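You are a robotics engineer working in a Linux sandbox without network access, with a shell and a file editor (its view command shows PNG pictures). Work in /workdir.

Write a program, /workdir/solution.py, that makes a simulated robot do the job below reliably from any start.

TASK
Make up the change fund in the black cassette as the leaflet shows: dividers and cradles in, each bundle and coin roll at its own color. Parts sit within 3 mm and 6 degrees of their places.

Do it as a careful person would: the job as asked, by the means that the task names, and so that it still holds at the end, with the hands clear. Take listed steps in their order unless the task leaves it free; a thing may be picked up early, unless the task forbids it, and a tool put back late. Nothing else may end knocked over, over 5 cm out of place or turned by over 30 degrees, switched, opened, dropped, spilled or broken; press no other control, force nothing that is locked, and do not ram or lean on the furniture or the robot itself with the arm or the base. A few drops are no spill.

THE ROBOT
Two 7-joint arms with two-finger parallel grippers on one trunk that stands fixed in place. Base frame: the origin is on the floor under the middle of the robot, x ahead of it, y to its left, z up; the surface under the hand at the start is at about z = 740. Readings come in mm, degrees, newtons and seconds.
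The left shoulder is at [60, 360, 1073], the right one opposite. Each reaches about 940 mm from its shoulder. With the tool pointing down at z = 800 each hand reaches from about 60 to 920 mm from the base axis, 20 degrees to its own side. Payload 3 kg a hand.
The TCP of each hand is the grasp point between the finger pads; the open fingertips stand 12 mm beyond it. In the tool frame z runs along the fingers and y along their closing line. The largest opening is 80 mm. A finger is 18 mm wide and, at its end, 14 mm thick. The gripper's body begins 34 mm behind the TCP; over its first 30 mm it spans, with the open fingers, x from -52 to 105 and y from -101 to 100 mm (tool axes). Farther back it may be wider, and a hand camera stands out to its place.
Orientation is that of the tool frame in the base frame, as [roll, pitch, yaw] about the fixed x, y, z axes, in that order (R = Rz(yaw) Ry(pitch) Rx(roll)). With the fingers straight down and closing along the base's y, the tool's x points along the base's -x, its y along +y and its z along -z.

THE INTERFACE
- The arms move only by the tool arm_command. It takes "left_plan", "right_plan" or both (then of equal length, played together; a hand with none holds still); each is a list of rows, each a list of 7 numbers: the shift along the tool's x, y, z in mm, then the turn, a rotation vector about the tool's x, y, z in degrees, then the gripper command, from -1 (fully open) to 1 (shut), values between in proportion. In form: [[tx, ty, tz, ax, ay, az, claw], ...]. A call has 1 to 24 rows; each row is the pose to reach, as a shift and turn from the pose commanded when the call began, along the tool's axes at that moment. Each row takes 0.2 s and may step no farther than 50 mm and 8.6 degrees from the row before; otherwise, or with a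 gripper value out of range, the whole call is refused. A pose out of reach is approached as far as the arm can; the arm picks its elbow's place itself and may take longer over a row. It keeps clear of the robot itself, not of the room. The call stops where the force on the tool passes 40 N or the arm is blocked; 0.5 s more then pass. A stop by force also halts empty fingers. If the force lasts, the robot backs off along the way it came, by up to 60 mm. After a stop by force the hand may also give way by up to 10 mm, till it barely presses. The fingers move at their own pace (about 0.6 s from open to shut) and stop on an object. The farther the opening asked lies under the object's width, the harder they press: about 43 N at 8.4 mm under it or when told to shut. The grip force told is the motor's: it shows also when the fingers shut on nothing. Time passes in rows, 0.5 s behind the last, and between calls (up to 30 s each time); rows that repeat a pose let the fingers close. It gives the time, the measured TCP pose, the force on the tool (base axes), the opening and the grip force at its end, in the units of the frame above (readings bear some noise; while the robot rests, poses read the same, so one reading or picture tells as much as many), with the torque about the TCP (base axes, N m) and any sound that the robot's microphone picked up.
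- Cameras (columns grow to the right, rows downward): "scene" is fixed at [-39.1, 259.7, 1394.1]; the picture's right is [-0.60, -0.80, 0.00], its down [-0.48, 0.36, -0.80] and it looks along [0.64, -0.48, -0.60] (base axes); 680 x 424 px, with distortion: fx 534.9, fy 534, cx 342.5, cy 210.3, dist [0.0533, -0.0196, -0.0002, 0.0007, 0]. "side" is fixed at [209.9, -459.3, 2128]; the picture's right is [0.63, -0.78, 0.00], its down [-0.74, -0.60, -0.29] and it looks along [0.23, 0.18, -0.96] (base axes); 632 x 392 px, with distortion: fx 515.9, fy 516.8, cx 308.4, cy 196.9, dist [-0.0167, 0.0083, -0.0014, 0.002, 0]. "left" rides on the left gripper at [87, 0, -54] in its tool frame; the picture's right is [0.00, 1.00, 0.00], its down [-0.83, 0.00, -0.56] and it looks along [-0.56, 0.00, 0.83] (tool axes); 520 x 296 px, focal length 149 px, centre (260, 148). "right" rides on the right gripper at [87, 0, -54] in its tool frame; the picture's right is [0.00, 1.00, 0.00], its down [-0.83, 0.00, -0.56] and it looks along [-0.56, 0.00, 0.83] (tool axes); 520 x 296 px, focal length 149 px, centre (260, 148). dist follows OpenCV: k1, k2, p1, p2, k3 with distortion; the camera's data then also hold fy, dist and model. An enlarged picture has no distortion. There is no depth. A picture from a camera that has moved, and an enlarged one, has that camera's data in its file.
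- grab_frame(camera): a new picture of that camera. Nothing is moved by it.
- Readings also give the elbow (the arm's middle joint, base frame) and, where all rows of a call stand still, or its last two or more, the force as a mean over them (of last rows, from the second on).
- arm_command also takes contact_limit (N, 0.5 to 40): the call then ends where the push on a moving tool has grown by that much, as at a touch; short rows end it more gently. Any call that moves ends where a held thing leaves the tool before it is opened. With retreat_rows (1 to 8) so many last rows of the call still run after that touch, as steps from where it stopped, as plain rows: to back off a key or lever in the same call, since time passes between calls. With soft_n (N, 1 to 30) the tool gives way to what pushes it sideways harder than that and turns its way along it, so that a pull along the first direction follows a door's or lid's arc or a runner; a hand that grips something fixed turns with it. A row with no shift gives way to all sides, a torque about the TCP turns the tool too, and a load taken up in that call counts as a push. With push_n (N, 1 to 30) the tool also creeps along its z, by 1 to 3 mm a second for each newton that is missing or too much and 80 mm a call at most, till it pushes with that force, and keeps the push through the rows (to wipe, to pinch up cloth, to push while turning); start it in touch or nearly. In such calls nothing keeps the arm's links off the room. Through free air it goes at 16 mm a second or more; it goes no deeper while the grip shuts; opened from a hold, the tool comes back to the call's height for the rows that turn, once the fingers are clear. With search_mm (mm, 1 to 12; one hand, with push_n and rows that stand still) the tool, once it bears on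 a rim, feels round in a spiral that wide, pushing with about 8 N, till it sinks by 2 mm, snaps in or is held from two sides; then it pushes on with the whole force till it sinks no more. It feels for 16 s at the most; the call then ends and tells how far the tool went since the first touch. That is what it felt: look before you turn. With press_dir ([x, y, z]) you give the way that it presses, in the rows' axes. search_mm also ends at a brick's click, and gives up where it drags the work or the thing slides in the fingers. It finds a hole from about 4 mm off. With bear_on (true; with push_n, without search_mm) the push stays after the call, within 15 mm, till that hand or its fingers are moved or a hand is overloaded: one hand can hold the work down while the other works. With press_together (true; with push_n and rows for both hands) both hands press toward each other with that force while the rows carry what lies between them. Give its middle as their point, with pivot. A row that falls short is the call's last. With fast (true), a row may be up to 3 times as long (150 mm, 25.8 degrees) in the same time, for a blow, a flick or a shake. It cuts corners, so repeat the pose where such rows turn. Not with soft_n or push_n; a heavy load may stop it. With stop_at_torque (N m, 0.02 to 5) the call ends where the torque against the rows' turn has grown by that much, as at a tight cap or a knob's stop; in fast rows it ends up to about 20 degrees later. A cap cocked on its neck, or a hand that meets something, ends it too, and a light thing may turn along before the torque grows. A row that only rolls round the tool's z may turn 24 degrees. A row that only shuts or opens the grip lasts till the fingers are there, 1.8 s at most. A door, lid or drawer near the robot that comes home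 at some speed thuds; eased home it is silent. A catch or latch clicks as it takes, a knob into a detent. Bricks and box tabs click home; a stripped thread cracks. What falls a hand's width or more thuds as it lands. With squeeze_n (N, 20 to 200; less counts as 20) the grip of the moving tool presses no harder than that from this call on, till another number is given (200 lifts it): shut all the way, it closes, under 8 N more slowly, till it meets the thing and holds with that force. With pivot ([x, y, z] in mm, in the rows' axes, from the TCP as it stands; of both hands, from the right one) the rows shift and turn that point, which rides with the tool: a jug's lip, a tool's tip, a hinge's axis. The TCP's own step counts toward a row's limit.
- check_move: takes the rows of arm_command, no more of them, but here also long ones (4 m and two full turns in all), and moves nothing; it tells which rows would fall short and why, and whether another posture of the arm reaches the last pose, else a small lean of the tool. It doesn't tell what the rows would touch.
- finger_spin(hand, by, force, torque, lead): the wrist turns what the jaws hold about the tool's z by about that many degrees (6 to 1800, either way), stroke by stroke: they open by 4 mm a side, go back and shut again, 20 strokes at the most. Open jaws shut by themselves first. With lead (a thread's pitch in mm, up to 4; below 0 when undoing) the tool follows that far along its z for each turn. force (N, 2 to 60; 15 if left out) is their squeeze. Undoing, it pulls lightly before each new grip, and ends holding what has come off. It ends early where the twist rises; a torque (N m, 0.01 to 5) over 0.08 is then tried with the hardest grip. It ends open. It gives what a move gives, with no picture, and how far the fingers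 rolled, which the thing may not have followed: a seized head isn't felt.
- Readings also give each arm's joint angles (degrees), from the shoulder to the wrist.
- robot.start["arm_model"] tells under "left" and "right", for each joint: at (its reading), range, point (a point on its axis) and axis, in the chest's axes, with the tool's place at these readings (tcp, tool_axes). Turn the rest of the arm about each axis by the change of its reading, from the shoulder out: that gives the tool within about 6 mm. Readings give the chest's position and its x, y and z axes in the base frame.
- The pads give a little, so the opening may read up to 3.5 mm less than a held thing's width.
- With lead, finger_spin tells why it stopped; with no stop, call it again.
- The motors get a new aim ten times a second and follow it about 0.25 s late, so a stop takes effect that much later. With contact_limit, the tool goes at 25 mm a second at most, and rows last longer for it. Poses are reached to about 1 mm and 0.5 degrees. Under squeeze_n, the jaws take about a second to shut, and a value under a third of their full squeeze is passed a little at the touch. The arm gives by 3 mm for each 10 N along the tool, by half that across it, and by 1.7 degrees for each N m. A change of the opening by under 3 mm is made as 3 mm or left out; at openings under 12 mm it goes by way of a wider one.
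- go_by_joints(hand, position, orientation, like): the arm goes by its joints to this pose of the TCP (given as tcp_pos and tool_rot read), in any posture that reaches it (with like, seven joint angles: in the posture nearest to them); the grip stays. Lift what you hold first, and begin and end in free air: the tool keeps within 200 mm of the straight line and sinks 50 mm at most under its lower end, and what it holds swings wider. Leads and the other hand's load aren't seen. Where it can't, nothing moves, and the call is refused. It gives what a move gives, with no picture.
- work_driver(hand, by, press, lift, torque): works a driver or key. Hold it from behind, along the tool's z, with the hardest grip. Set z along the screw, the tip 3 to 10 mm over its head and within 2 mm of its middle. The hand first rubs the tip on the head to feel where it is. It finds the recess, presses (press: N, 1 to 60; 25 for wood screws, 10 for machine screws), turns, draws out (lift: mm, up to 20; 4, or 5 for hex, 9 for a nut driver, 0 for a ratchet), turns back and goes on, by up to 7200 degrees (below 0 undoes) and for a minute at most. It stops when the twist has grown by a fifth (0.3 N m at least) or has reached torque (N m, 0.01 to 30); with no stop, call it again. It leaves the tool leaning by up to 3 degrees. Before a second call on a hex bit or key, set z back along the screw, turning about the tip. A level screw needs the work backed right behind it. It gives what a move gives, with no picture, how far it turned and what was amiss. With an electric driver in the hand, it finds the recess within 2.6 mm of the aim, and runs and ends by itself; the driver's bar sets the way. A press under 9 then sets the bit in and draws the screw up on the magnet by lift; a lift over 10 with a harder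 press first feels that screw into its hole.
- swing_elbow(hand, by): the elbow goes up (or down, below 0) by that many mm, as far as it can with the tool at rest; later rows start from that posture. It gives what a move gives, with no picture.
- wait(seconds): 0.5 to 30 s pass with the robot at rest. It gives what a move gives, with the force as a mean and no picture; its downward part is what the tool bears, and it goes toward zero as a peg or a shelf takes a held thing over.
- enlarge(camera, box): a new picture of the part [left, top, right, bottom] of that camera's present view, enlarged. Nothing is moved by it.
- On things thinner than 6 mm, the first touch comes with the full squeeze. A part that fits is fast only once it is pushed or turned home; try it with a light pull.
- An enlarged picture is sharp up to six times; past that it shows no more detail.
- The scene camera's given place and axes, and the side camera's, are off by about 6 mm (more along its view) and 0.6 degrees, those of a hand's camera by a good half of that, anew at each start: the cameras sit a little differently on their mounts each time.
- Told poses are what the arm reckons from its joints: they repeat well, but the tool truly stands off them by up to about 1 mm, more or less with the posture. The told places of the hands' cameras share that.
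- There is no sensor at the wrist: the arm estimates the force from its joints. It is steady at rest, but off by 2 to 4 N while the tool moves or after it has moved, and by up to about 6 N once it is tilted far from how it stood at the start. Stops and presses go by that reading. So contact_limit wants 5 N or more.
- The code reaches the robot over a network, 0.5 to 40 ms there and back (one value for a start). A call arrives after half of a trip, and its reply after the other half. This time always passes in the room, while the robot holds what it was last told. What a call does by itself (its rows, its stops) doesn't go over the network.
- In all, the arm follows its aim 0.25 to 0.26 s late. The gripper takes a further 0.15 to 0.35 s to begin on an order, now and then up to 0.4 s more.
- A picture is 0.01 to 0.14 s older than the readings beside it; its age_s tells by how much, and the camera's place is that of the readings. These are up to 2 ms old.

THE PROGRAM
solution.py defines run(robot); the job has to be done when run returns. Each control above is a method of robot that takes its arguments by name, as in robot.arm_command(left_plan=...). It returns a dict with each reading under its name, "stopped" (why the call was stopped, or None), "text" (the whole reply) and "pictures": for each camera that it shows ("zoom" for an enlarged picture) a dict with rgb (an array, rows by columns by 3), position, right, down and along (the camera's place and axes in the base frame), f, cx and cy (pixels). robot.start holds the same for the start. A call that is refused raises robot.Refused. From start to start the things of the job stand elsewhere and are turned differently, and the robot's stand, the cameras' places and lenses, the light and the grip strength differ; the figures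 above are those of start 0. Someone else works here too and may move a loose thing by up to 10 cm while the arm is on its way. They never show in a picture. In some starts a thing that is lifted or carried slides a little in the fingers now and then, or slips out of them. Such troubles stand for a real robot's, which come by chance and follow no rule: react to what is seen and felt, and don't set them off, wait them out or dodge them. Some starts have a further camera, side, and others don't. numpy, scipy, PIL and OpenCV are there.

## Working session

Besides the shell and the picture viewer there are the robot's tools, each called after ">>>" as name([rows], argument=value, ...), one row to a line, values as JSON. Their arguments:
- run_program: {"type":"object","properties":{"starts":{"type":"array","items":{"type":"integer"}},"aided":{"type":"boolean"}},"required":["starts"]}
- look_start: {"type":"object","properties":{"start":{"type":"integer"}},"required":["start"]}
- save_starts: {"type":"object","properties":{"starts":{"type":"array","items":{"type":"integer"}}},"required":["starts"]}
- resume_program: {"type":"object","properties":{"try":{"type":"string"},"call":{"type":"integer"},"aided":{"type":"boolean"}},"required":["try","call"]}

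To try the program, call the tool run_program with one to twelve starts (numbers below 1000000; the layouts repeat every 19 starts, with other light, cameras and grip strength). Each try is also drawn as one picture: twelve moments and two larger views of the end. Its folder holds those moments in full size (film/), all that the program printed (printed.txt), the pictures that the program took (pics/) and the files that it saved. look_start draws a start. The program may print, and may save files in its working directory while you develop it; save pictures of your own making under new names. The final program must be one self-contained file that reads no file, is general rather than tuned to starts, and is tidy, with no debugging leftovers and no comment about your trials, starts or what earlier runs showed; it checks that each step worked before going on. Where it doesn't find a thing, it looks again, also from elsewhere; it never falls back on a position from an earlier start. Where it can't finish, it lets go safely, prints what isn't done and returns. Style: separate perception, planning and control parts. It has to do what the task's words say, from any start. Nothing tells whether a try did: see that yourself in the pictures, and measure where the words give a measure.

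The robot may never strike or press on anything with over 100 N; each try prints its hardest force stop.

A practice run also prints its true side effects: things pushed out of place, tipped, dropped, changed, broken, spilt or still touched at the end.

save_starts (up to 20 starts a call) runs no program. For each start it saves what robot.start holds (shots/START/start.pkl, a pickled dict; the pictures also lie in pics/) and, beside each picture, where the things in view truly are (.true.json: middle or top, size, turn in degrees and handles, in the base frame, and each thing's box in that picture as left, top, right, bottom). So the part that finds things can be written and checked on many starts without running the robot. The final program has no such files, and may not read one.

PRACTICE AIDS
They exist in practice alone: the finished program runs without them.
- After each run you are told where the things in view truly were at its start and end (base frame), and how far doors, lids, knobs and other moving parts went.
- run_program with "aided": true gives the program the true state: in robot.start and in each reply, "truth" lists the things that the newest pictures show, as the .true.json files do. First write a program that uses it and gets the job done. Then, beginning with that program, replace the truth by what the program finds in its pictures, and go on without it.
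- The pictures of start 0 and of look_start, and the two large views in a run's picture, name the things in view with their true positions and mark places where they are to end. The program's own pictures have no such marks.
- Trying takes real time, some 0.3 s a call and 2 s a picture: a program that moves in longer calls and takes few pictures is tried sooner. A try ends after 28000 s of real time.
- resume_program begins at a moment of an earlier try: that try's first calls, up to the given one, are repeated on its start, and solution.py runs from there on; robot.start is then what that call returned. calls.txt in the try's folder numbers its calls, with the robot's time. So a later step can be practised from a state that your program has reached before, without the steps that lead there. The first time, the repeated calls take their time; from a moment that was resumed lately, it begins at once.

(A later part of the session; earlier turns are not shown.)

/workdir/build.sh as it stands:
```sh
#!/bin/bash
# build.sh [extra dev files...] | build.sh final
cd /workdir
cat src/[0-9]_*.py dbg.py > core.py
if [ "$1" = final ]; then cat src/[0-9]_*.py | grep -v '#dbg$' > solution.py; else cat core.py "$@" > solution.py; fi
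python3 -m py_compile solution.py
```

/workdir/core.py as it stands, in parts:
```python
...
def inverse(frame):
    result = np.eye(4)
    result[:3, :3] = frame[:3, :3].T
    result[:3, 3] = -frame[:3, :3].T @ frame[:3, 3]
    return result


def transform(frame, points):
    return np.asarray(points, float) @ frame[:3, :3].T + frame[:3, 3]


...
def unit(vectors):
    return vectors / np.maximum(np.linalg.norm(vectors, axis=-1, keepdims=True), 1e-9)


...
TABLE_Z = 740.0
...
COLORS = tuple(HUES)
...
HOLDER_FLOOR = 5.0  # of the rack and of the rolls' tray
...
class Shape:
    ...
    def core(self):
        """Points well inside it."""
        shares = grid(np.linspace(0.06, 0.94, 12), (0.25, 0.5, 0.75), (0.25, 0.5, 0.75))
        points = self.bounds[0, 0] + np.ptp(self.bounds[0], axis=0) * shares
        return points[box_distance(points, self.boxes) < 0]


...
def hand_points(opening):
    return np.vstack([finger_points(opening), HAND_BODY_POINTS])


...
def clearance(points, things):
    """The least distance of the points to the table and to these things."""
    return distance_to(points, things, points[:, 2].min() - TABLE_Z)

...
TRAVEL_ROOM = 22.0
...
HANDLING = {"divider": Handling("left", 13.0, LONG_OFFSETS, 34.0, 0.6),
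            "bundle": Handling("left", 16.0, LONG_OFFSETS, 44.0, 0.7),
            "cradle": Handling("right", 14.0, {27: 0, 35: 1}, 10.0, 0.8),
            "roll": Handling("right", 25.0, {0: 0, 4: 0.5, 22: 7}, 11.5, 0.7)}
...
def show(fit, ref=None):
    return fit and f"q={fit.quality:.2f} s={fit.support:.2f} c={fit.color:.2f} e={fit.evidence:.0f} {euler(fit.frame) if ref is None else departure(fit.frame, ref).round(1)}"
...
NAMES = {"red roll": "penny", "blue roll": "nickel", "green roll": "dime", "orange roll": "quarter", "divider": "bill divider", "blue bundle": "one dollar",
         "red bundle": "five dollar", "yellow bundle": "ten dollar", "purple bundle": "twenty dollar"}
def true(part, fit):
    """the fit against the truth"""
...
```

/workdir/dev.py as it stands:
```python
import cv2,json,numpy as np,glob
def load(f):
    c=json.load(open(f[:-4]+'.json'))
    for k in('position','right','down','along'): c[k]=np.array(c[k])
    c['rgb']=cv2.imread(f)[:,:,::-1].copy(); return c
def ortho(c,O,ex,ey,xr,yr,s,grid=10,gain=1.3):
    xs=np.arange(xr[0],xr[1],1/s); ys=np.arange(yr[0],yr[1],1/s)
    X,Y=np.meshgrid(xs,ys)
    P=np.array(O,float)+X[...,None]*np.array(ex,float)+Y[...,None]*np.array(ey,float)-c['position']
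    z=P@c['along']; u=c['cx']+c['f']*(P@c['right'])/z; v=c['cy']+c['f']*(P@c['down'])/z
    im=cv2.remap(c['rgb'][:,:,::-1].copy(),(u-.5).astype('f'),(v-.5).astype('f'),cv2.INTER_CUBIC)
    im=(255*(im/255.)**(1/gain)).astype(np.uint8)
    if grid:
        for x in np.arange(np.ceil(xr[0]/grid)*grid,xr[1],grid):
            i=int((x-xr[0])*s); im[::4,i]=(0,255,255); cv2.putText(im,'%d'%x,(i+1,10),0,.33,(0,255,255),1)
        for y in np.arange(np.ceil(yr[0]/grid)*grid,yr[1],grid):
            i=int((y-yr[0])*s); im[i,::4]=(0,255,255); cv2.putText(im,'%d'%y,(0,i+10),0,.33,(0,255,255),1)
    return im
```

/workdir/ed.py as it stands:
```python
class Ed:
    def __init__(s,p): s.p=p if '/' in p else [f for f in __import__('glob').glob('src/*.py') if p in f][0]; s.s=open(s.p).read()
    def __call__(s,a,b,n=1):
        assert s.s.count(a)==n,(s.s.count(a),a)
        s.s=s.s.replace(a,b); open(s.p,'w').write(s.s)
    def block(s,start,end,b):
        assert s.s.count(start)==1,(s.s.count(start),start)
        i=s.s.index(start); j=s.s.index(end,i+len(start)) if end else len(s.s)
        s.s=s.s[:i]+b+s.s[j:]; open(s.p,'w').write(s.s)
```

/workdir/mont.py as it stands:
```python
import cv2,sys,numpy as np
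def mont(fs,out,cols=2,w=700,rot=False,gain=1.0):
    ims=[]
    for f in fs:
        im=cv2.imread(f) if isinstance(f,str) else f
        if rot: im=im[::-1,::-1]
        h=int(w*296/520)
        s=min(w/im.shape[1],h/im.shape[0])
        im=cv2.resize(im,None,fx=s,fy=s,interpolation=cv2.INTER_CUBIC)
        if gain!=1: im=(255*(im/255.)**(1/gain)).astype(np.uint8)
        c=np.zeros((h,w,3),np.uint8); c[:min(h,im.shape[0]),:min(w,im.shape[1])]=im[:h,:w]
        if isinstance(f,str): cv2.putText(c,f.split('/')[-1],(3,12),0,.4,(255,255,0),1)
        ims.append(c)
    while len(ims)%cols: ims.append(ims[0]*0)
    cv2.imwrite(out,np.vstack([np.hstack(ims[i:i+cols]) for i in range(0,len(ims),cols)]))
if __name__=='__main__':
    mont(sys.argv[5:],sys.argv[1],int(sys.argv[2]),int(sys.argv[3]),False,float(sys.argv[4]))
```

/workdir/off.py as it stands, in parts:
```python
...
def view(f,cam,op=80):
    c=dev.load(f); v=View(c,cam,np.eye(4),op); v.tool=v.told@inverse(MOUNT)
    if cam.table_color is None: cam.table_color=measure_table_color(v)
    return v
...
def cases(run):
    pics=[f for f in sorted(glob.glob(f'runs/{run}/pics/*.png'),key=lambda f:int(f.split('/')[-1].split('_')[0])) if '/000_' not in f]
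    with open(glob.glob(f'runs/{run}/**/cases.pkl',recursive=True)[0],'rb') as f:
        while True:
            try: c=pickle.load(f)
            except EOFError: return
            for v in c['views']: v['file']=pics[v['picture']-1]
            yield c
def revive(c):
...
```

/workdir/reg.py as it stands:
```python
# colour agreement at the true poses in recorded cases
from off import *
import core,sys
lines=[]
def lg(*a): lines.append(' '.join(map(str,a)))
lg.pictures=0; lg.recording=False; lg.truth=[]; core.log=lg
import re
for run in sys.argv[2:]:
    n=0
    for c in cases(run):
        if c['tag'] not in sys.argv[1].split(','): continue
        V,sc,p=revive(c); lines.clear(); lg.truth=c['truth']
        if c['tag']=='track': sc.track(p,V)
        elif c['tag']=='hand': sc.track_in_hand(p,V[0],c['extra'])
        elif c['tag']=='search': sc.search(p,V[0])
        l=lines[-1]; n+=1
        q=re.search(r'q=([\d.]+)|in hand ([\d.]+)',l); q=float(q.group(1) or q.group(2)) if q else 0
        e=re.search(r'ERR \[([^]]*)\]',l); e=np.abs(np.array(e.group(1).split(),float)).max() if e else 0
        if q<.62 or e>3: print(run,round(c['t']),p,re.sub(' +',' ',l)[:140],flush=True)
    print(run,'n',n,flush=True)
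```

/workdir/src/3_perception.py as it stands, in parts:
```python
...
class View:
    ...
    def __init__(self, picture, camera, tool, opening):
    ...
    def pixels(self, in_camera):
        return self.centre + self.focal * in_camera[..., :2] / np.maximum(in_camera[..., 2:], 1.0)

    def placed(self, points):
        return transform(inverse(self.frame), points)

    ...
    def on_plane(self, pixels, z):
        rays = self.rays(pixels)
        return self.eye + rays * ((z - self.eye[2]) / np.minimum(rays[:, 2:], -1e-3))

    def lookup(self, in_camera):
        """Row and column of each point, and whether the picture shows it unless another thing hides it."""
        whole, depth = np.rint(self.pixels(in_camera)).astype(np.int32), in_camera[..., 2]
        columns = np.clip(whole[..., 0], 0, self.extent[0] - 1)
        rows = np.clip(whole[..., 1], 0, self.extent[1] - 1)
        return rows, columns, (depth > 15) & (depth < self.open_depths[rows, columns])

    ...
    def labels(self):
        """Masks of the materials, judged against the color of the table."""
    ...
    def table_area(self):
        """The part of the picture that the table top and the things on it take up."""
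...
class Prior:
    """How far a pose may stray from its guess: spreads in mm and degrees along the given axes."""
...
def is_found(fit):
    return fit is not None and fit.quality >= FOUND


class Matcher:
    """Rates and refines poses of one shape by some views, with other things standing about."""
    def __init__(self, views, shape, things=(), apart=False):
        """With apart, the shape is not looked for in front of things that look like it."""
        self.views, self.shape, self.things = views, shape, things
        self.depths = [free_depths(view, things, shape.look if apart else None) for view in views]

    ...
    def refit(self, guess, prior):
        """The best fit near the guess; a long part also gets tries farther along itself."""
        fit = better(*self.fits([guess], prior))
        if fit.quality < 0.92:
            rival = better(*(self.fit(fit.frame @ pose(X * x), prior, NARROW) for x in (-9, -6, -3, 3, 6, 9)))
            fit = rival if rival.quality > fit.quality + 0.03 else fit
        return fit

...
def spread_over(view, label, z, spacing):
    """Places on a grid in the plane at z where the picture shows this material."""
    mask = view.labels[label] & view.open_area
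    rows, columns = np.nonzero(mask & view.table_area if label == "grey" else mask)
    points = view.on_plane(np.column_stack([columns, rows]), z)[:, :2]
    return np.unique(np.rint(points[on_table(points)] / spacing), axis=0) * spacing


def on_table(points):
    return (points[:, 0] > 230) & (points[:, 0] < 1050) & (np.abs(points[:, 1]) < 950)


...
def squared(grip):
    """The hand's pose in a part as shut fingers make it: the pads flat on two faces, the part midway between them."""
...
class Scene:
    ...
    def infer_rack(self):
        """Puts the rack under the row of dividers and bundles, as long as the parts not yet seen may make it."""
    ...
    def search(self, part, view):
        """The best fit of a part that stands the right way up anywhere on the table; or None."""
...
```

View /workdir/v/a.png

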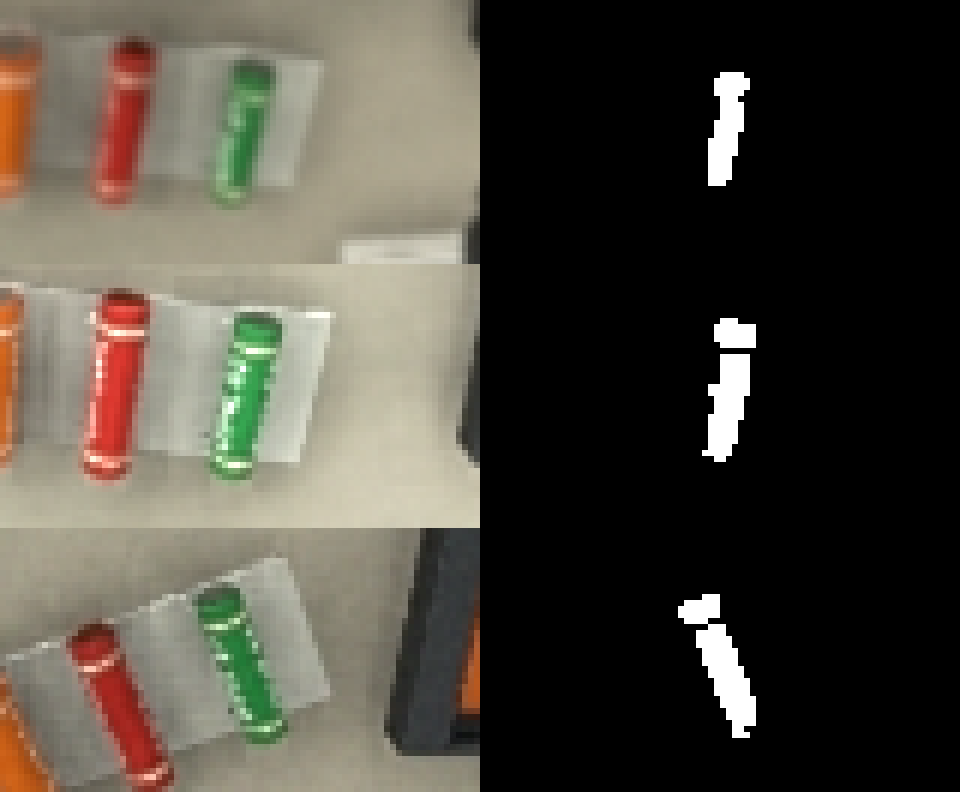

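```bash
cd /workdir; python3 - <<'E'
from ed import Ed
r=Ed('2_models')
if '(-0.88, -0.64, 0, 0.64, 0.88)' in r.s: r('for share in (-0.88, -0.64, 0, 0.64, 0.88)]','for share in (-0.88, -0.5, -0.2, 0.2, 0.5, 0.88)]')
E
./build.sh; sed -i 's/^        V,sc,p=revive(c); lines.clear()/        if os.environ.get("ONLY") and os.environ["ONLY"] not in c["parts"][c["part"]]["kind"]: continue\n        if c["t"]>float(os.environ.get("T",520)): break\n        V,sc,p=revive(c); lines.clear()/' reg.py
(ONLY=roll T=80 timeout 500 python3 reg.py search 015_start1 015_start2 015_start4 015_start10 015_start16 014_start3 > r1.txt 2>&1; timeout 400 python3 reg.py track,hand 015_start2 015_start4 015_start16 >> r1.txt 2>&1 &  timeout 500 python3 reg.py track,hand 015_start9 015_start10 015_start12 015_start17 > r2.txt 2>&1; wait); cat r1.txt r2.txt | cut -c1-170
```

```text
015_start1 62 orange roll survey orange roll q=0.94 s=0.94 c=1.00 e=69 [ 748.8 -361.8 757.1 0. 0.2 -8.4] ERR [-4.2 1.2 0.1] yaw 89 tilt 90
015_start1 62 blue roll survey blue roll q=0.73 s=0.75 c=0.77 e=32 [ 868.7 -679. 756.2 -0. 0. -0.6] ERR [ 122.7 -264. 0.2] yaw -84 tilt 90
015_start1 62 green roll survey green roll q=0.54 s=0.75 c=0.51 e=47 [ 769. -262.4 754.2 0. 0.1 -9.9] ERR [ 3. -1.4 0.2] yaw 87 tilt 90
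015_start1 69 green roll survey green roll q=0.59 s=0.76 c=0.58 e=38 [ 767.1 -263.6 754.2 0. -0. -5. ] ERR [ 1.1 -2.6 0.2] yaw -88 tilt 90
015_start1 73 green roll survey green roll None 
015_start1 77 green roll survey green roll None 
015_start1 n 7
015_start2 n 4
015_start4 61 blue roll survey blue roll q=0.79 s=0.79 c=0.91 e=60 [ 745.5 -484.4 755.9 -0. -0. -9.7] ERR [-0.5 4.6 -0.1] yaw -87 tilt 90
015_start4 n 4
015_start10 n 4
015_start16 61 green roll survey green roll q=0.65 s=0.79 c=0.63 e=43 [ 728.6 -337.6 754.1 -0. 0. 20.8] ERR [-8.4 -5.6 0.1] yaw 88 tilt 90
015_start16 n 4
014_start3 59 orange roll survey orange roll q=0.89 s=0.89 c=1.00 e=65 [ 707. -425.6 757.3 0. 0. 5.8] ERR [-4. -0.6 0.3] yaw 89 tilt 90
014_start3 n 4
015_start2 292 green roll  in hand 0.54 [ 0.1 -0.4 -0.1 0. 0.5 -0.1] ERR [-0.1 -0.6 -0.8] yaw -90 tilt 93
015_start2 415 yellow bundle  track yellow bundle q=0.27 s=0.94 c=0.08 e=169 [ 0.3 -0.6 0.1 -0.2 -0. -0.3] ERR [12.4 73.8 -0.1] yaw 0 tilt 0
015_start2 427 yellow bundle  in hand 0.7 [ 0. -0. 16.2 0.1 30.1 0.2] ERR [ 78.9 -252.8 70. ] yaw 9 tilt 0
015_start2 438 yellow bundle  track yellow bundle q=0.26 s=0.93 c=0.08 e=173 [-0.1 0.3 0.4 -0. -0.2 -0.1] ERR [ 93.8 -251.9 2.9] yaw 10 tilt 0
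015_start2 442 purple bundle  track purple bundle q=0.27 s=0.95 c=0.08 e=173 [ 0.3 0.2 -0.6 0.1 0.2 -0.1] ERR [-94.3 251.2 -3.6] yaw -10 tilt 0
015_start2 454 purple bundle  in hand 0.72 [-0.6 0.4 14.6 0.2 25.2 0.4] ERR [-10.9 -28.8 67. ] yaw -1 tilt 0
015_start2 465 purple bundle  track purple bundle q=0.28 s=0.99 c=0.08 e=192 [ 0.2 0.2 0.2 -0. -0.2 0. ] ERR [ -0.1 -28.8 -0.2] yaw -0 tilt 0
015_start2 484 yellow bundle  track yellow bundle q=0.20 s=0.91 c=0.02 e=463 [-0.4 -0.1 -0.1 -0.5 0.1 0.1] ERR [-0.5 28.6 -1. ] yaw 0 tilt 0
015_start2 484 purple bundle  track purple bundle q=0.19 s=0.86 c=0.02 e=476 [-0.3 0.1 -0. -0.1 -0.1 -0. ] ERR [ -0.2 -29.2 -0.9] yaw -0 tilt 0
015_start2 n 59
015_start4 157 orange cradle  track orange cradle q=0.02 s=0.11 c=0.00 e=-157 [ 0.9 -1.2 0. 0.5 1.5 -0.9] ERR [25.7 75. 0.8] yaw 88 tilt 0
015_start4 332 green roll  in hand 0.61 [ 0.2 -0.2 0.4 -0. -0.3 -0. ] ERR [-1.2 -0.2 0.3] yaw -90 tilt 91
015_start4 n 49
015_start16 439 green roll  in hand 0.61 [-0.3 -0.4 0.1 -0. -0.3 -0.2] ERR [0.2 0.5 1.7] yaw -89 tilt 91
015_start16 n 44
015_start9 282 green roll  in hand 0.59 [ 0.3 -0.1 0.3 0. 0.1 -0.1] ERR [-0.4 -0.6 0.8] yaw 90 tilt 91
015_start9 n 57
015_start10 n 58
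015_start12 396 green roll  in hand 0.61 [ 0.3 -0.4 -0.1 -0. -0.1 -0.1] ERR [-0.6 -0.7 1.6] yaw 90 tilt 91
015_start12 403 green roll  in hand 0.61 [-0.8 -0.1 2.9 -0. -3. -0.3] ERR [ 1.1 -0.2 -2.1] yaw -88 tilt 98
015_start12 n 46
015_start17 232 red cradle  track red cradle q=0.04 s=0.22 c=0.00 e=-113 [ 0.7 -0.4 -1.1 -0.7 0.1 0.2] ERR [-70.8 70.1 -1.5] yaw -89 tilt 0
015_start17 330 green roll  in hand 0.57 [ 0.1 -0.2 0.3 0. -0. -0.1] ERR [-1. -0. 0.4] yaw -90 tilt 91
015_start17 n 60
```

```bash
cd /workdir; cat > t3.py <<'E'
from off import *
ims=[]
def two(v,lab,extra=None):
    im=np.clip(v.rgb[:,:,::-1]*1.2,0,255).astype(np.uint8); m=cv2.cvtColor(v.labels[lab].astype(np.uint8)*255,cv2.COLOR_GRAY2BGR)
    m[~v.open_area]//=2; m[~v.open_area,0]+=60
    if extra is not None: m[~extra,2]=np.maximum(m[~extra,2],90)
    return np.hstack([cv2.resize(x,(520,296)) for x in (im,m)])
for c in cases('015_start1'):
    if c['tag']=='search' and abs(c['t']-62)<1:
        V,sc,p=revive(c); ims.append(two(V[0],'blue',V[0].table_area)); break
for run,t0 in (('015_start2',292),('015_start17',330)):
  for c in cases(run):
    if c['tag']=='hand' and abs(c['t']-t0)<1:
        V,sc,p=revive(c); v=V[0]; fr=v.tool@inverse(squared(c['extra'])); m=Matcher(V,p.shape)
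        print(show(m.refit(fr,Prior((6, 0.7, 4, 0.2, 6, 0.4), v.tool[:3, :3]))))
        im=two(v,'green'); 
        for s,n in zip(p.shape.spots,p.shape.spot_normals):
            P=transform(fr,[s])
            if unit(v.eye-P[0])@(fr[:3,:3]@n)>.15:
                u,w=v.pixels(v.placed(P))[0]*520/v.extent[0]; cv2.circle(im,(int(u),int(w)),2,(0,0,255),-1); cv2.circle(im,(520+int(u),int(w)),2,(0,0,255),-1)
        ims.append(im); break
cv2.imwrite('v/a.png',np.vstack(ims))
E
python3 t3.py
```

```text
q=0.54 s=0.54 c=0.84 e=46 [ 721.9 -107.6  810.2   -0.1    0.3    0.1]
q=0.57 s=0.57 c=0.85 e=62 [ 672.  -107.   809.4    0.2   -0.1    0.3]
```

View /workdir/v/a.png

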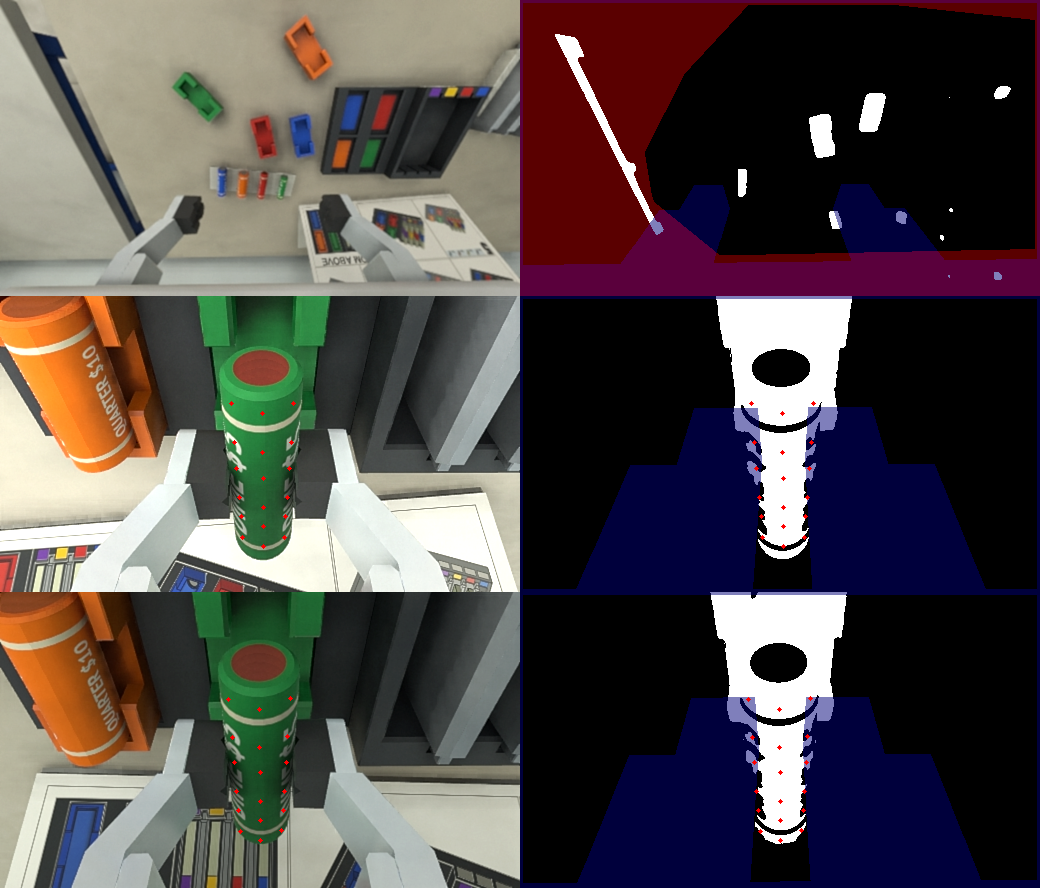

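```bash
cd /workdir; cat > t3.py <<'E'
from off import *
for run in sorted(glob.glob('runs/01[45]*')):
    run=run[5:]; seen=set(); out=[]; n=0
    for c in cases(run):
        if c['t']>80: break
        if c['tag']!='search': continue
        V,sc,p=revive(c); v=V[0]
        key=NAMES.get(str(p), f"{p.shape.color} coin cradle")
        for t in c['truth']:
            if t['name'].startswith(key) and (v.file,tuple(t['centre'])) not in seen:
                seen.add((v.file,tuple(t['centre'])))
                r,col,ok=v.lookup(v.placed([np.array(t['centre'])+Z*p.shape.size[2]/2])); n+=1
                if ok[0] and not v.table_area[r[0],col[0]]: out.append((round(c['t']),str(p),t['centre']))
    print(run,n,out)
E
python3 t3.py
```

```text
014_start0 15 []
014_start15 15 [(62, 'blue cradle', [601.0, -395.0, 753.0]), (62, 'orange roll', [883.0, -519.0, 757.0]), (62, 'blue roll', [892.0, -571.0, 756.0]), (62, 'red roll', [874.0, -469.0, 755.0])]
014_start3 15 [(59, 'orange cradle', [421.0, -423.0, 753.0]), (59, 'green cradle', [502.0, -567.0, 753.0]), (59, 'orange roll', [711.0, -425.0, 757.0]), (59, 'blue roll', [717.0, -477.0, 756.0])]
014_start5 15 [(59, 'blue cradle', [432.0, -296.0, 753.0])]
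014_start6 15 [(64, 'red cradle', [567.0, -354.0, 753.0])]
014_start8 15 []
015_start1 18 []
015_start10 15 [(63, 'red cradle', [661.0, -496.0, 753.0])]
015_start11 10 []
015_start12 17 [(66, 'red cradle', [431.0, -426.0, 753.0])]
015_start13 17 []
015_start14 15 [(66, 'orange cradle', [592.0, -326.0, 753.0]), (66, 'green cradle', [621.0, -550.0, 753.0]), (66, 'blue cradle', [546.0, -183.0, 753.0]), (66, 'red cradle', [634.0, -447.0, 753.0]), (66, 'orange roll', [811.0, -368.0, 757.0]), (66, 'blue roll', [806.0, -421.0, 756.0]), (66, 'red roll', [815.0, -318.0, 755.0])]
015_start16 15 [(61, 'green cradle', [560.0, -619.0, 753.0])]
015_start17 15 []
015_start2 16 [(64, 'green cradle', [473.0, -580.0, 753.0])]
015_start4 15 [(61, 'green cradle', [577.0, -573.0, 753.0])]
015_start7 15 [(69, 'orange cradle', [620.0, -398.0, 753.0]), (69, 'green cradle', [590.0, -582.0, 753.0]), (69, 'blue cradle', [561.0, -335.0, 753.0]), (69, 'red cradle', [548.0, -463.0, 753.0]), (69, 'orange roll', [750.0, -470.0, 757.0]), (69, 'blue roll', [757.0, -522.0, 756.0]), (69, 'red roll', [743.0, -420.0, 755.0]), (69, 'green roll', [735.0, -369.0, 754.0])]
015_start9 15 []
```

```bash
cd /workdir; grep -n "LONGEST_PATCH\|fewest" src/*.py | head; cat > e.py <<'E'
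from ed import Ed
r=Ed('3_perception')
r.block('def spread_over(','def on_table','''def spread_over(view, label, z, spacing):
    """Places on a grid in the plane at z where the picture shows this material, in a patch that may be a thing's."""
    mask = view.labels[label] & view.open_area & (view.table_area if label == "grey" else True)
    rows, columns = np.nonzero(mask)
    points = view.on_plane(np.column_stack([columns, rows]), z)[:, :2]
    likely = on_table(points)
    if label in COLORS:
        patches = cv2.connectedComponents(mask.astype(np.uint8))[1][rows, columns]
        for patch in np.unique(patches[likely]):
            likely[patches == patch] &= np.ptp(points[patches == patch], axis=0).max() < LONGEST_PATCH
    return np.unique(np.rint(points[likely] / spacing), axis=0) * spacing


''')
r('''SEARCH_RADIUS = 170.0
''','''SEARCH_RADIUS = 170.0
LONGEST_PATCH = 240.0  # of one color, that parts can make
''')
r('''        labels = {color: tinted & (nearest.argmin(2) == i) & (nearest[..., i] < 22) for i, color in enumerate(COLORS)}
''','''        labels = {color: grown(tinted & (nearest.argmin(2) == i) & (nearest[..., i] < 22))
                  for i, color in enumerate(COLORS)}
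''')
r('''def measure_table_color(view):''','''def grown(mask):
    return cv2.dilate(mask.astype(np.uint8), cv2.getStructuringElement(cv2.MORPH_CROSS, (3, 3))) > 0


def measure_table_color(view):''')
r('''            material = cv2.dilate(view.labels[self.shape.look].astype(np.uint8), np.ones((3, 3)))[pixels] > 0
''','''            material = cv2.dilate(view.labels[self.shape.look].astype(np.uint8), np.ones((3, 3)))[pixels] > 0
''')
r('''    def __init__(self, views, shape, things=(), apart=False):
        """With apart, the shape is not looked for in front of things that look like it."""
        self.views, self.shape, self.things = views, shape, things
''','''    def __init__(self, views, shape, things=(), apart=False, fewest=(12, 25)):
        """With apart, the shape is not looked for in front of things that look like it.

        Fewest is how many points of its short and of its long edges have to show for a fit to count in full.
        """
        self.views, self.shape, self.things, self.fewest = views, shape, things, fewest
''')
r('np.maximum(tried, (12, 25))','np.maximum(tried, self.fewest)')
r('''        matcher, prior = Matcher([view], part.shape), Prior((6, 0.7, 4, 0.2, 6, 0.4), view.tool[:3, :3])
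''','''        matcher = Matcher([view], part.shape, fewest=(12, 8 if part.shape.kind == "roll" else 25))
        prior = Prior((6, 0.7, 4, 0.2, 6, 0.4), view.tool[:3, :3])
''')
r=Ed('4_planning')
r('''        self.bulk = hand_points(max(''','''        unseen = [part.shape.size[2] for part in scene.parts if part.frame is None]
        self.floor = TABLE_Z + HOLDER_FLOOR + max(unseen, default=0)  # a part that is not found may stand anywhere
        self.bulk = hand_points(max(''')
r('''        return clearance(points, self.things) >= TRAVEL_ROOM
''','''        return min(points[:, 2].min() - self.floor, clearance(points, self.things)) >= TRAVEL_ROOM
''')
E
grep -q LONGEST_PATCH src/3_perception.py || python3 e.py; ./build.sh
cat > sur.py <<'E'
# replays the first survey on the recorded views
from off import *
import core,sys
def lg(*a): pass
lg.pictures=0; lg.recording=False; lg.truth=[]; core.log=lg
for run in sys.argv[1:]:
    scene=None; done=set(); q={}; t0=time.time()
    for c in cases(run):
        if c['t']>80: break
        if c['tag']!='search' or c['views'][0]['file'] in done: continue
        done.add(c['views'][0]['file']); V,sc,p=revive(c); lg.truth=c['truth']
        if scene is None:
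            scene=sc; scene.rack.frame=None
            for x in scene.parts: x.frame=None
        scene.cassette.frame=sc.cassette.frame
        if sc.leaflet.frame is not None: scene.leaflet.frame=sc.leaflet.frame
        side=HANDLING[p.shape.kind].side
        for x in sorted([x for x in scene.parts if HANDLING[x.shape.kind].side==side and x.frame is None],key=lambda x:-x.shape.size[2]):
            f=scene.search(x,V[0])
            if is_found(f):
                x.frame=f.frame; scene.infer_rack(); e=true(x,f); e=np.abs(np.array(e[5:e.index(']')].split(),float)).max() if 'ERR' in e else -1; q[x]=(f.quality,e)
    print(run,f'{time.time()-t0:.0f}s',[(str(x),)+tuple(np.round(q.get(x,(0,0)),2)) for x in scene.parts if x not in q or q[x][0]<.65 or q[x][1]>6],flush=True)
E
(timeout 550 python3 sur.py 015_start{1,2,4,7,9,10,11,12} > r1.txt 2>&1 & timeout 550 python3 sur.py 015_start{13,16,17} 014_start{3,5,6,8,15} > r2.txt 2>&1; wait); cat r1.txt r2.txt
```

```text
015_start1 6s [('divider', 0.58, 1.1), ('blue roll', 0.63, 3.0)]
015_start2 6s [('divider', 0.62, 0.2), ('blue roll', 0.83, 10.4), ('yellow bundle', 0.65, 0.8)]
015_start4 5s []
015_start7 6s [('divider', 0.61, 1.0), ('divider', 0.55, 2.4), ('divider', 0.63, 2.0)]
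015_start9 5s [('divider', 0.63, 0.3), ('divider', 0.6, 0.1)]
015_start10 6s [('divider', 0.62, 0.8), ('divider', 0.56, 3.3)]
015_start11 4s [('divider', 0, 0), ('divider', 0, 0), ('divider', 0, 0), ('blue bundle', 0, 0), ('red bundle', 0, 0), ('yellow bundle', 0, 0), ('purple bundle', 0, 0)]
015_start12 6s [('divider', 0.68, 7.4)]
015_start13 7s []
015_start16 6s []
015_start17 5s [('divider', 0.63, 2.1), ('divider', 0.59, 2.3)]
014_start3 5s []
014_start5 5s [('orange cradle', 0.9, 10.2)]
014_start6 5s []
014_start8 6s [('orange roll', 0.86, 6.5)]
014_start15 5s []
```

>>> run_program(starts=[1,2,13,14,18,11], aided=true)

```text
start 1: the program ran to its end; ended at 643 s after 480 calls; force stops 0; side effects: none; picture: runs/016_start1/film.png
truly, at the start (base frame, mm): bill divider middle [526.0, 157.0, 767.0], turned -7.0 degrees; bill divider middle [530.0, 194.0, 767.0], turned -7.0 degrees; bill divider middle [535.0, 232.0, 767.0], turned -7.0 degrees; one dollar bundle middle [545.0, 308.0, 778.0], turned -7.0 degrees; five dollar bundle middle [554.0, 383.0, 778.0], turned -7.0 degrees; ten dollar bundle middle [540.0, 270.0, 778.0], turned -7.0 degrees; twenty dollar bundle middle [549.0, 345.0, 778.0], turned -7.0 degrees; red coin cradle middle [628.0, -309.0, 753.0], turned -77.0 degrees; penny roll middle [760.0, -312.0, 755.0], turned -97.0 degrees; blue coin cradle middle [626.0, -225.0, 753.0], turned -76.0 degrees; nickel roll middle [746.0, -415.0, 756.0], turned -97.0 degrees; green coin cradle middle [544.0, -439.0, 753.0], turned -49.0 degrees; dime roll middle [766.0, -261.0, 754.0], turned -97.0 degrees; orange coin cradle middle [464.0, -231.0, 753.0], turned 129.0 degrees; quarter roll middle [753.0, -363.0, 757.0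], turned -97.0 degrees; change fund cassette middle [625.0, -30.0, 761.0], turned -90.0 degrees
truly, at the end (base frame, mm): bill divider middle [625.0, 74.0, 770.0], turned 0.0 degrees; bill divider middle [625.0, 45.0, 770.0], turned 0.0 degrees; bill divider middle [624.0, 17.0, 770.0], turned 0.0 degrees; one dollar bundle middle [624.0, 89.0, 781.0], turned 0.0 degrees; five dollar bundle middle [624.0, 60.0, 781.0], turned 0.0 degrees; ten dollar bundle middle [624.0, 32.0, 781.0], turned 0.0 degrees; twenty dollar bundle middle [624.0, 2.0, 781.0], turned 0.0 degrees; red coin cradle middle [577.0, -56.0, 765.0], turned -90.0 degrees; penny roll middle [578.0, -56.0, 776.0], turned -90.0 degrees; blue coin cradle middle [577.0, -125.0, 765.0], turned -90.0 degrees; nickel roll middle [578.0, -124.0, 777.0], turned -90.0 degrees; green coin cradle middle [674.0, -56.0, 765.0], turned -90.0 degrees; dime roll middle [675.0, -55.0, 775.0], turned -90.0 degrees; orange coin cradle middle [674.0, -125.0, 765.0], turned 90.0 degrees; quarter roll middle [674.0, -125.0, 778.0], turned -90.0 degrees; bill rack middle [540.0, 270.0, 750.0], turned -7.0 degrees
The change fund is made up.

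start 2: the program ran to its end; ended at 484 s after 388 calls; force stops 0; side effects: none; picture: runs/016_start2/film.png
truly, at the start (base frame, mm): bill divider middle [561.0, 120.0, 767.0], turned -10.0 degrees; bill divider middle [568.0, 158.0, 767.0], turned -10.0 degrees; bill divider middle [574.0, 195.0, 767.0], turned -10.0 degrees; one dollar bundle middle [587.0, 270.0, 778.0], turned -10.0 degrees; five dollar bundle middle [600.0, 345.0, 778.0], turned -10.0 degrees; ten dollar bundle middle [581.0, 233.0, 778.0], turned -10.0 degrees; twenty dollar bundle middle [594.0, 308.0, 778.0], turned -10.0 degrees; red coin cradle middle [587.0, -437.0, 753.0], turned -69.0 degrees; penny roll middle [742.0, -359.0, 755.0], turned -96.0 degrees; blue coin cradle middle [574.0, -268.0, 753.0], turned -97.0 degrees; nickel roll middle [731.0, -462.0, 756.0], turned -96.0 degrees; green coin cradle middle [473.0, -580.0, 753.0], turned -126.0 degrees; dime roll middle [747.0, -308.0, 754.0], turned -96.0 degrees; orange coin cradle middle [615.0, -336.0, 753.0], turned -80.0 degrees; quarter roll middle [736.0, -410.0, 757.0], turned -96.0 degrees; bill rack middle [581.0, 233.0, 750.0], turned -10.0 degrees
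truly, at the end (base frame, mm): bill divider middle [675.0, 25.0, 770.0], turned 0.0 degrees; bill divider middle [675.0, -5.0, 770.0], turned 0.0 degrees; bill divider middle [676.0, -34.0, 770.0], turned 0.0 degrees; one dollar bundle middle [674.0, 40.0, 781.0], turned 0.0 degrees; five dollar bundle middle [675.0, 10.0, 781.0], turned 0.0 degrees; ten dollar bundle middle [675.0, -19.0, 781.0], turned 0.0 degrees; twenty dollar bundle middle [674.0, -48.0, 781.0], turned 0.0 degrees; red coin cradle middle [627.0, -107.0, 765.0], turned -90.0 degrees; penny roll middle [628.0, -106.0, 776.0], turned -90.0 degrees; blue coin cradle middle [627.0, -175.0, 765.0], turned -90.0 degrees; nickel roll middle [627.0, -175.0, 777.0], turned -90.0 degrees; green coin cradle middle [724.0, -106.0, 765.0], turned -90.0 degrees; dime roll middle [724.0, -105.0, 775.0], turned -90.0 degrees; orange coin cradle middle [724.0, -175.0, 765.0], turned -90.0 degrees; quarter roll middle [724.0, -174.0, 778.0], turned -90.0 degrees; bill rack middle [581.0, 233.0, 750.0], turned -10.0 degrees
The change fund is made up.

start 13: the program ran to its end; ended at 651 s after 491 calls; force stops 0; side effects: none; picture: runs/016_start13/film.png
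truly, at the start (base frame, mm): bill divider middle [589.0, 123.0, 767.0], turned -11.0 degrees; bill divider middle [666.0, 74.0, 762.0], turned 0.0 degrees; bill divider middle [603.0, 198.0, 767.0], turned -11.0 degrees; one dollar bundle middle [617.0, 273.0, 778.0], turned -11.0 degrees; five dollar bundle middle [632.0, 347.0, 778.0], turned -11.0 degrees; ten dollar bundle middle [610.0, 235.0, 778.0], turned -11.0 degrees; twenty dollar bundle middle [624.0, 310.0, 778.0], turned -11.0 degrees; red coin cradle middle [426.0, -321.0, 753.0], turned -154.0 degrees; penny roll middle [799.0, -350.0, 755.0], turned -94.0 degrees; blue coin cradle middle [497.0, -220.0, 753.0], turned 107.0 degrees; nickel roll middle [792.0, -453.0, 756.0], turned -94.0 degrees; green coin cradle middle [610.0, -476.0, 753.0], turned 143.0 degrees; dime roll middle [802.0, -298.0, 754.0], turned -94.0 degrees; orange coin cradle middle [543.0, -311.0, 753.0], turned -59.0 degrees; quarter roll middle [796.0, -401.0, 757.0], turned -94.0 degrees; bill rack middle [610.0, 235.0, 750.0], turned -11.0 degrees
truly, at the end (base frame, mm): bill divider middle [676.0, -5.0, 770.0], turned 0.0 degrees; bill divider middle [675.0, -34.0, 770.0], turned 0.0 degrees; bill divider middle [675.0, 24.0, 770.0], turned 0.0 degrees; one dollar bundle middle [675.0, 39.0, 781.0], turned 0.0 degrees; five dollar bundle middle [674.0, 10.0, 781.0], turned 0.0 degrees; ten dollar bundle middle [675.0, -19.0, 781.0], turned 0.0 degrees; twenty dollar bundle middle [675.0, -48.0, 781.0], turned 0.0 degrees; red coin cradle middle [627.0, -106.0, 765.0], turned -90.0 degrees; penny roll middle [628.0, -107.0, 776.0], turned -90.0 degrees; blue coin cradle middle [627.0, -175.0, 765.0], turned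 90.0 degrees; nickel roll middle [628.0, -175.0, 777.0], turned -90.0 degrees; green coin cradle middle [723.0, -107.0, 765.0], turned 90.0 degrees; dime roll middle [722.0, -106.0, 775.0], turned -90.0 degrees; orange coin cradle middle [724.0, -175.0, 765.0], turned -90.0 degrees; quarter roll middle [725.0, -174.0, 778.0], turned -90.0 degrees; bill rack middle [610.0, 235.0, 750.0], turned -11.0 degrees
The divider: the fingers missed it.
The red cradle: it is not where it was seen.
The change fund is made up.

start 14: the program ran to its end; ended at 505 s after 410 calls; force stops 0; side effects: none; picture: runs/016_start14/film.png
truly, at the start (base frame, mm): bill divider middle [728.0, 113.0, 767.0], turned 7.0 degrees; bill divider middle [723.0, 150.0, 767.0], turned 7.0 degrees; bill divider middle [718.0, 188.0, 767.0], turned 7.0 degrees; one dollar bundle middle [709.0, 263.0, 778.0], turned 7.0 degrees; five dollar bundle middle [699.0, 339.0, 778.0], turned 7.0 degrees; ten dollar bundle middle [713.0, 226.0, 778.0], turned 7.0 degrees; twenty dollar bundle middle [704.0, 301.0, 778.0], turned 7.0 degrees; red coin cradle middle [634.0, -447.0, 753.0], turned 94.0 degrees; penny roll middle [815.0, -318.0, 755.0], turned -95.0 degrees; blue coin cradle middle [546.0, -183.0, 753.0], turned -91.0 degrees; nickel roll middle [806.0, -421.0, 756.0], turned -95.0 degrees; green coin cradle middle [621.0, -550.0, 753.0], turned 104.0 degrees; dime roll middle [819.0, -266.0, 754.0], turned -95.0 degrees; orange coin cradle middle [592.0, -326.0, 753.0], turned -62.0 degrees; quarter roll middle [811.0, -368.0, 757.0], turned -95.0 degrees; bill rack middle [713.0, 226.0, 750.0], turned 7.0 degrees
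truly, at the end (base frame, mm): bill divider middle [725.0, -34.0, 770.0], turned 0.0 degrees; bill divider middle [725.0, -5.0, 770.0], turned 0.0 degrees; bill divider middle [725.0, 24.0, 770.0], turned 0.0 degrees; one dollar bundle middle [725.0, 39.0, 781.0], turned 0.0 degrees; five dollar bundle middle [724.0, 9.0, 781.0], turned 0.0 degrees; ten dollar bundle middle [724.0, -19.0, 781.0], turned 0.0 degrees; twenty dollar bundle middle [725.0, -48.0, 781.0], turned 0.0 degrees; red coin cradle middle [677.0, -107.0, 765.0], turned 90.0 degrees; penny roll middle [678.0, -107.0, 776.0], turned -90.0 degrees; blue coin cradle middle [677.0, -175.0, 765.0], turned -90.0 degrees; nickel roll middle [678.0, -175.0, 777.0], turned -90.0 degrees; green coin cradle middle [774.0, -107.0, 765.0], turned 90.0 degrees; dime roll middle [773.0, -107.0, 775.0], turned -90.0 degrees; orange coin cradle middle [774.0, -175.0, 765.0], turned -90.0 degrees; quarter roll middle [774.0, -176.0, 778.0], turned -90.0 degrees
The change fund is made up.

start 18: the program ran to its end; ended at 487 s after 397 calls; force stops 0; side effects: none; picture: runs/016_start18/film.png
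truly, at the start (base frame, mm): bill divider middle [600.0, 53.0, 767.0], turned -3.0 degrees; bill divider middle [602.0, 91.0, 767.0], turned -3.0 degrees; bill divider middle [604.0, 129.0, 767.0], turned -3.0 degrees; one dollar bundle middle [608.0, 205.0, 778.0], turned -3.0 degrees; five dollar bundle middle [611.0, 281.0, 778.0], turned -3.0 degrees; ten dollar bundle middle [606.0, 167.0, 778.0], turned -3.0 degrees; twenty dollar bundle middle [609.0, 243.0, 778.0], turned -3.0 degrees; red coin cradle middle [513.0, -371.0, 753.0], turned -144.0 degrees; penny roll middle [763.0, -394.0, 755.0], turned -87.0 degrees; blue coin cradle middle [658.0, -321.0, 753.0], turned -90.0 degrees; nickel roll middle [769.0, -497.0, 756.0], turned -87.0 degrees; green coin cradle middle [526.0, -640.0, 753.0], turned 25.0 degrees; dime roll middle [760.0, -342.0, 754.0], turned -87.0 degrees; orange coin cradle middle [623.0, -414.0, 753.0], turned 55.0 degrees; quarter roll middle [766.0, -445.0, 757.0], turned -87.0 degrees; bill rack middle [606.0, 167.0, 750.0], turned -3.0 degrees
truly, at the end (base frame, mm): bill divider middle [675.0, -26.0, 770.0], turned 0.0 degrees; bill divider middle [675.0, -55.0, 770.0], turned 0.0 degrees; bill divider middle [675.0, -83.0, 770.0], turned 0.0 degrees; one dollar bundle middle [675.0, -11.0, 781.0], turned 0.0 degrees; five dollar bundle middle [674.0, -39.0, 781.0], turned 0.0 degrees; ten dollar bundle middle [675.0, -69.0, 781.0], turned 0.0 degrees; twenty dollar bundle middle [675.0, -98.0, 781.0], turned 0.0 degrees; red coin cradle middle [627.0, -156.0, 765.0], turned -90.0 degrees; penny roll middle [628.0, -157.0, 776.0], turned -90.0 degrees; blue coin cradle middle [627.0, -225.0, 765.0], turned -90.0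 degrees; nickel roll middle [628.0, -224.0, 777.0], turned -90.0 degrees; green coin cradle middle [724.0, -156.0, 765.0], turned 90.0 degrees; dime roll middle [725.0, -156.0, 775.0], turned -90.0 degrees; orange coin cradle middle [724.0, -225.0, 765.0], turned 90.0 degrees; quarter roll middle [723.0, -225.0, 778.0], turned -90.0 degrees; coin roll rest middle [764.0, -419.0, 744.0], turned -87.0 degrees
The change fund is made up.

start 11: the program ran to its end; ended at 559 s after 445 calls; force stops 0; side effects: none; picture: runs/016_start11/film.png
truly, at the start (base frame, mm): bill divider middle [653.0, 99.0, 767.0], turned -16.0 degrees; bill divider middle [664.0, 136.0, 767.0], turned -16.0 degrees; bill divider middle [674.0, 172.0, 767.0], turned -16.0 degrees; one dollar bundle middle [696.0, 245.0, 778.0], turned -16.0 degrees; five dollar bundle middle [717.0, 318.0, 778.0], turned -16.0 degrees; ten dollar bundle middle [685.0, 209.0, 778.0], turned -16.0 degrees; twenty dollar bundle middle [706.0, 282.0, 778.0], turned -16.0 degrees; red coin cradle middle [506.0, -492.0, 753.0], turned -58.0 degrees; penny roll middle [731.0, -401.0, 755.0], turned -113.0 degrees; blue coin cradle middle [535.0, -314.0, 753.0], turned -83.0 degrees; nickel roll middle [691.0, -496.0, 756.0], turned -113.0 degrees; green coin cradle middle [597.0, -620.0, 753.0], turned 50.0 degrees; dime roll middle [750.0, -353.0, 754.0], turned -113.0 degrees; orange coin cradle middle [382.0, -360.0, 753.0], turned 109.0 degrees; quarter roll middle [711.0, -448.0, 757.0], turned -113.0 degrees; bill rack middle [685.0, 209.0, 750.0], turned -16.0 degrees
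truly, at the end (base frame, mm): bill divider middle [624.0, -83.0, 770.0], turned 0.0 degrees; bill divider middle [625.0, -55.0, 770.0], turned 0.0 degrees; bill divider middle [625.0, -26.0, 770.0], turned 0.0 degrees; one dollar bundle middle [625.0, -11.0, 781.0], turned 1.0 degrees; five dollar bundle middle [624.0, -40.0, 781.0], turned 0.0 degrees; ten dollar bundle middle [624.0, -68.0, 781.0], turned 0.0 degrees; twenty dollar bundle middle [624.0, -98.0, 781.0], turned 0.0 degrees; red coin cradle middle [577.0, -157.0, 765.0], turned -90.0 degrees; penny roll middle [578.0, -157.0, 776.0], turned -90.0 degrees; blue coin cradle middle [577.0, -225.0, 765.0], turned -90.0 degrees; nickel roll middle [578.0, -225.0, 777.0], turned -90.0 degrees; green coin cradle middle [674.0, -157.0, 765.0], turned 90.0 degrees; dime roll middle [673.0, -156.0, 775.0], turned -90.0 degrees; orange coin cradle middle [674.0, -225.0, 765.0], turned 90.0 degrees; quarter roll middle [675.0, -224.0, 778.0], turned -90.0 degrees; coin roll rest middle [720.0, -426.0, 744.0], turned -113.0 degrees
The change fund is made up.
```

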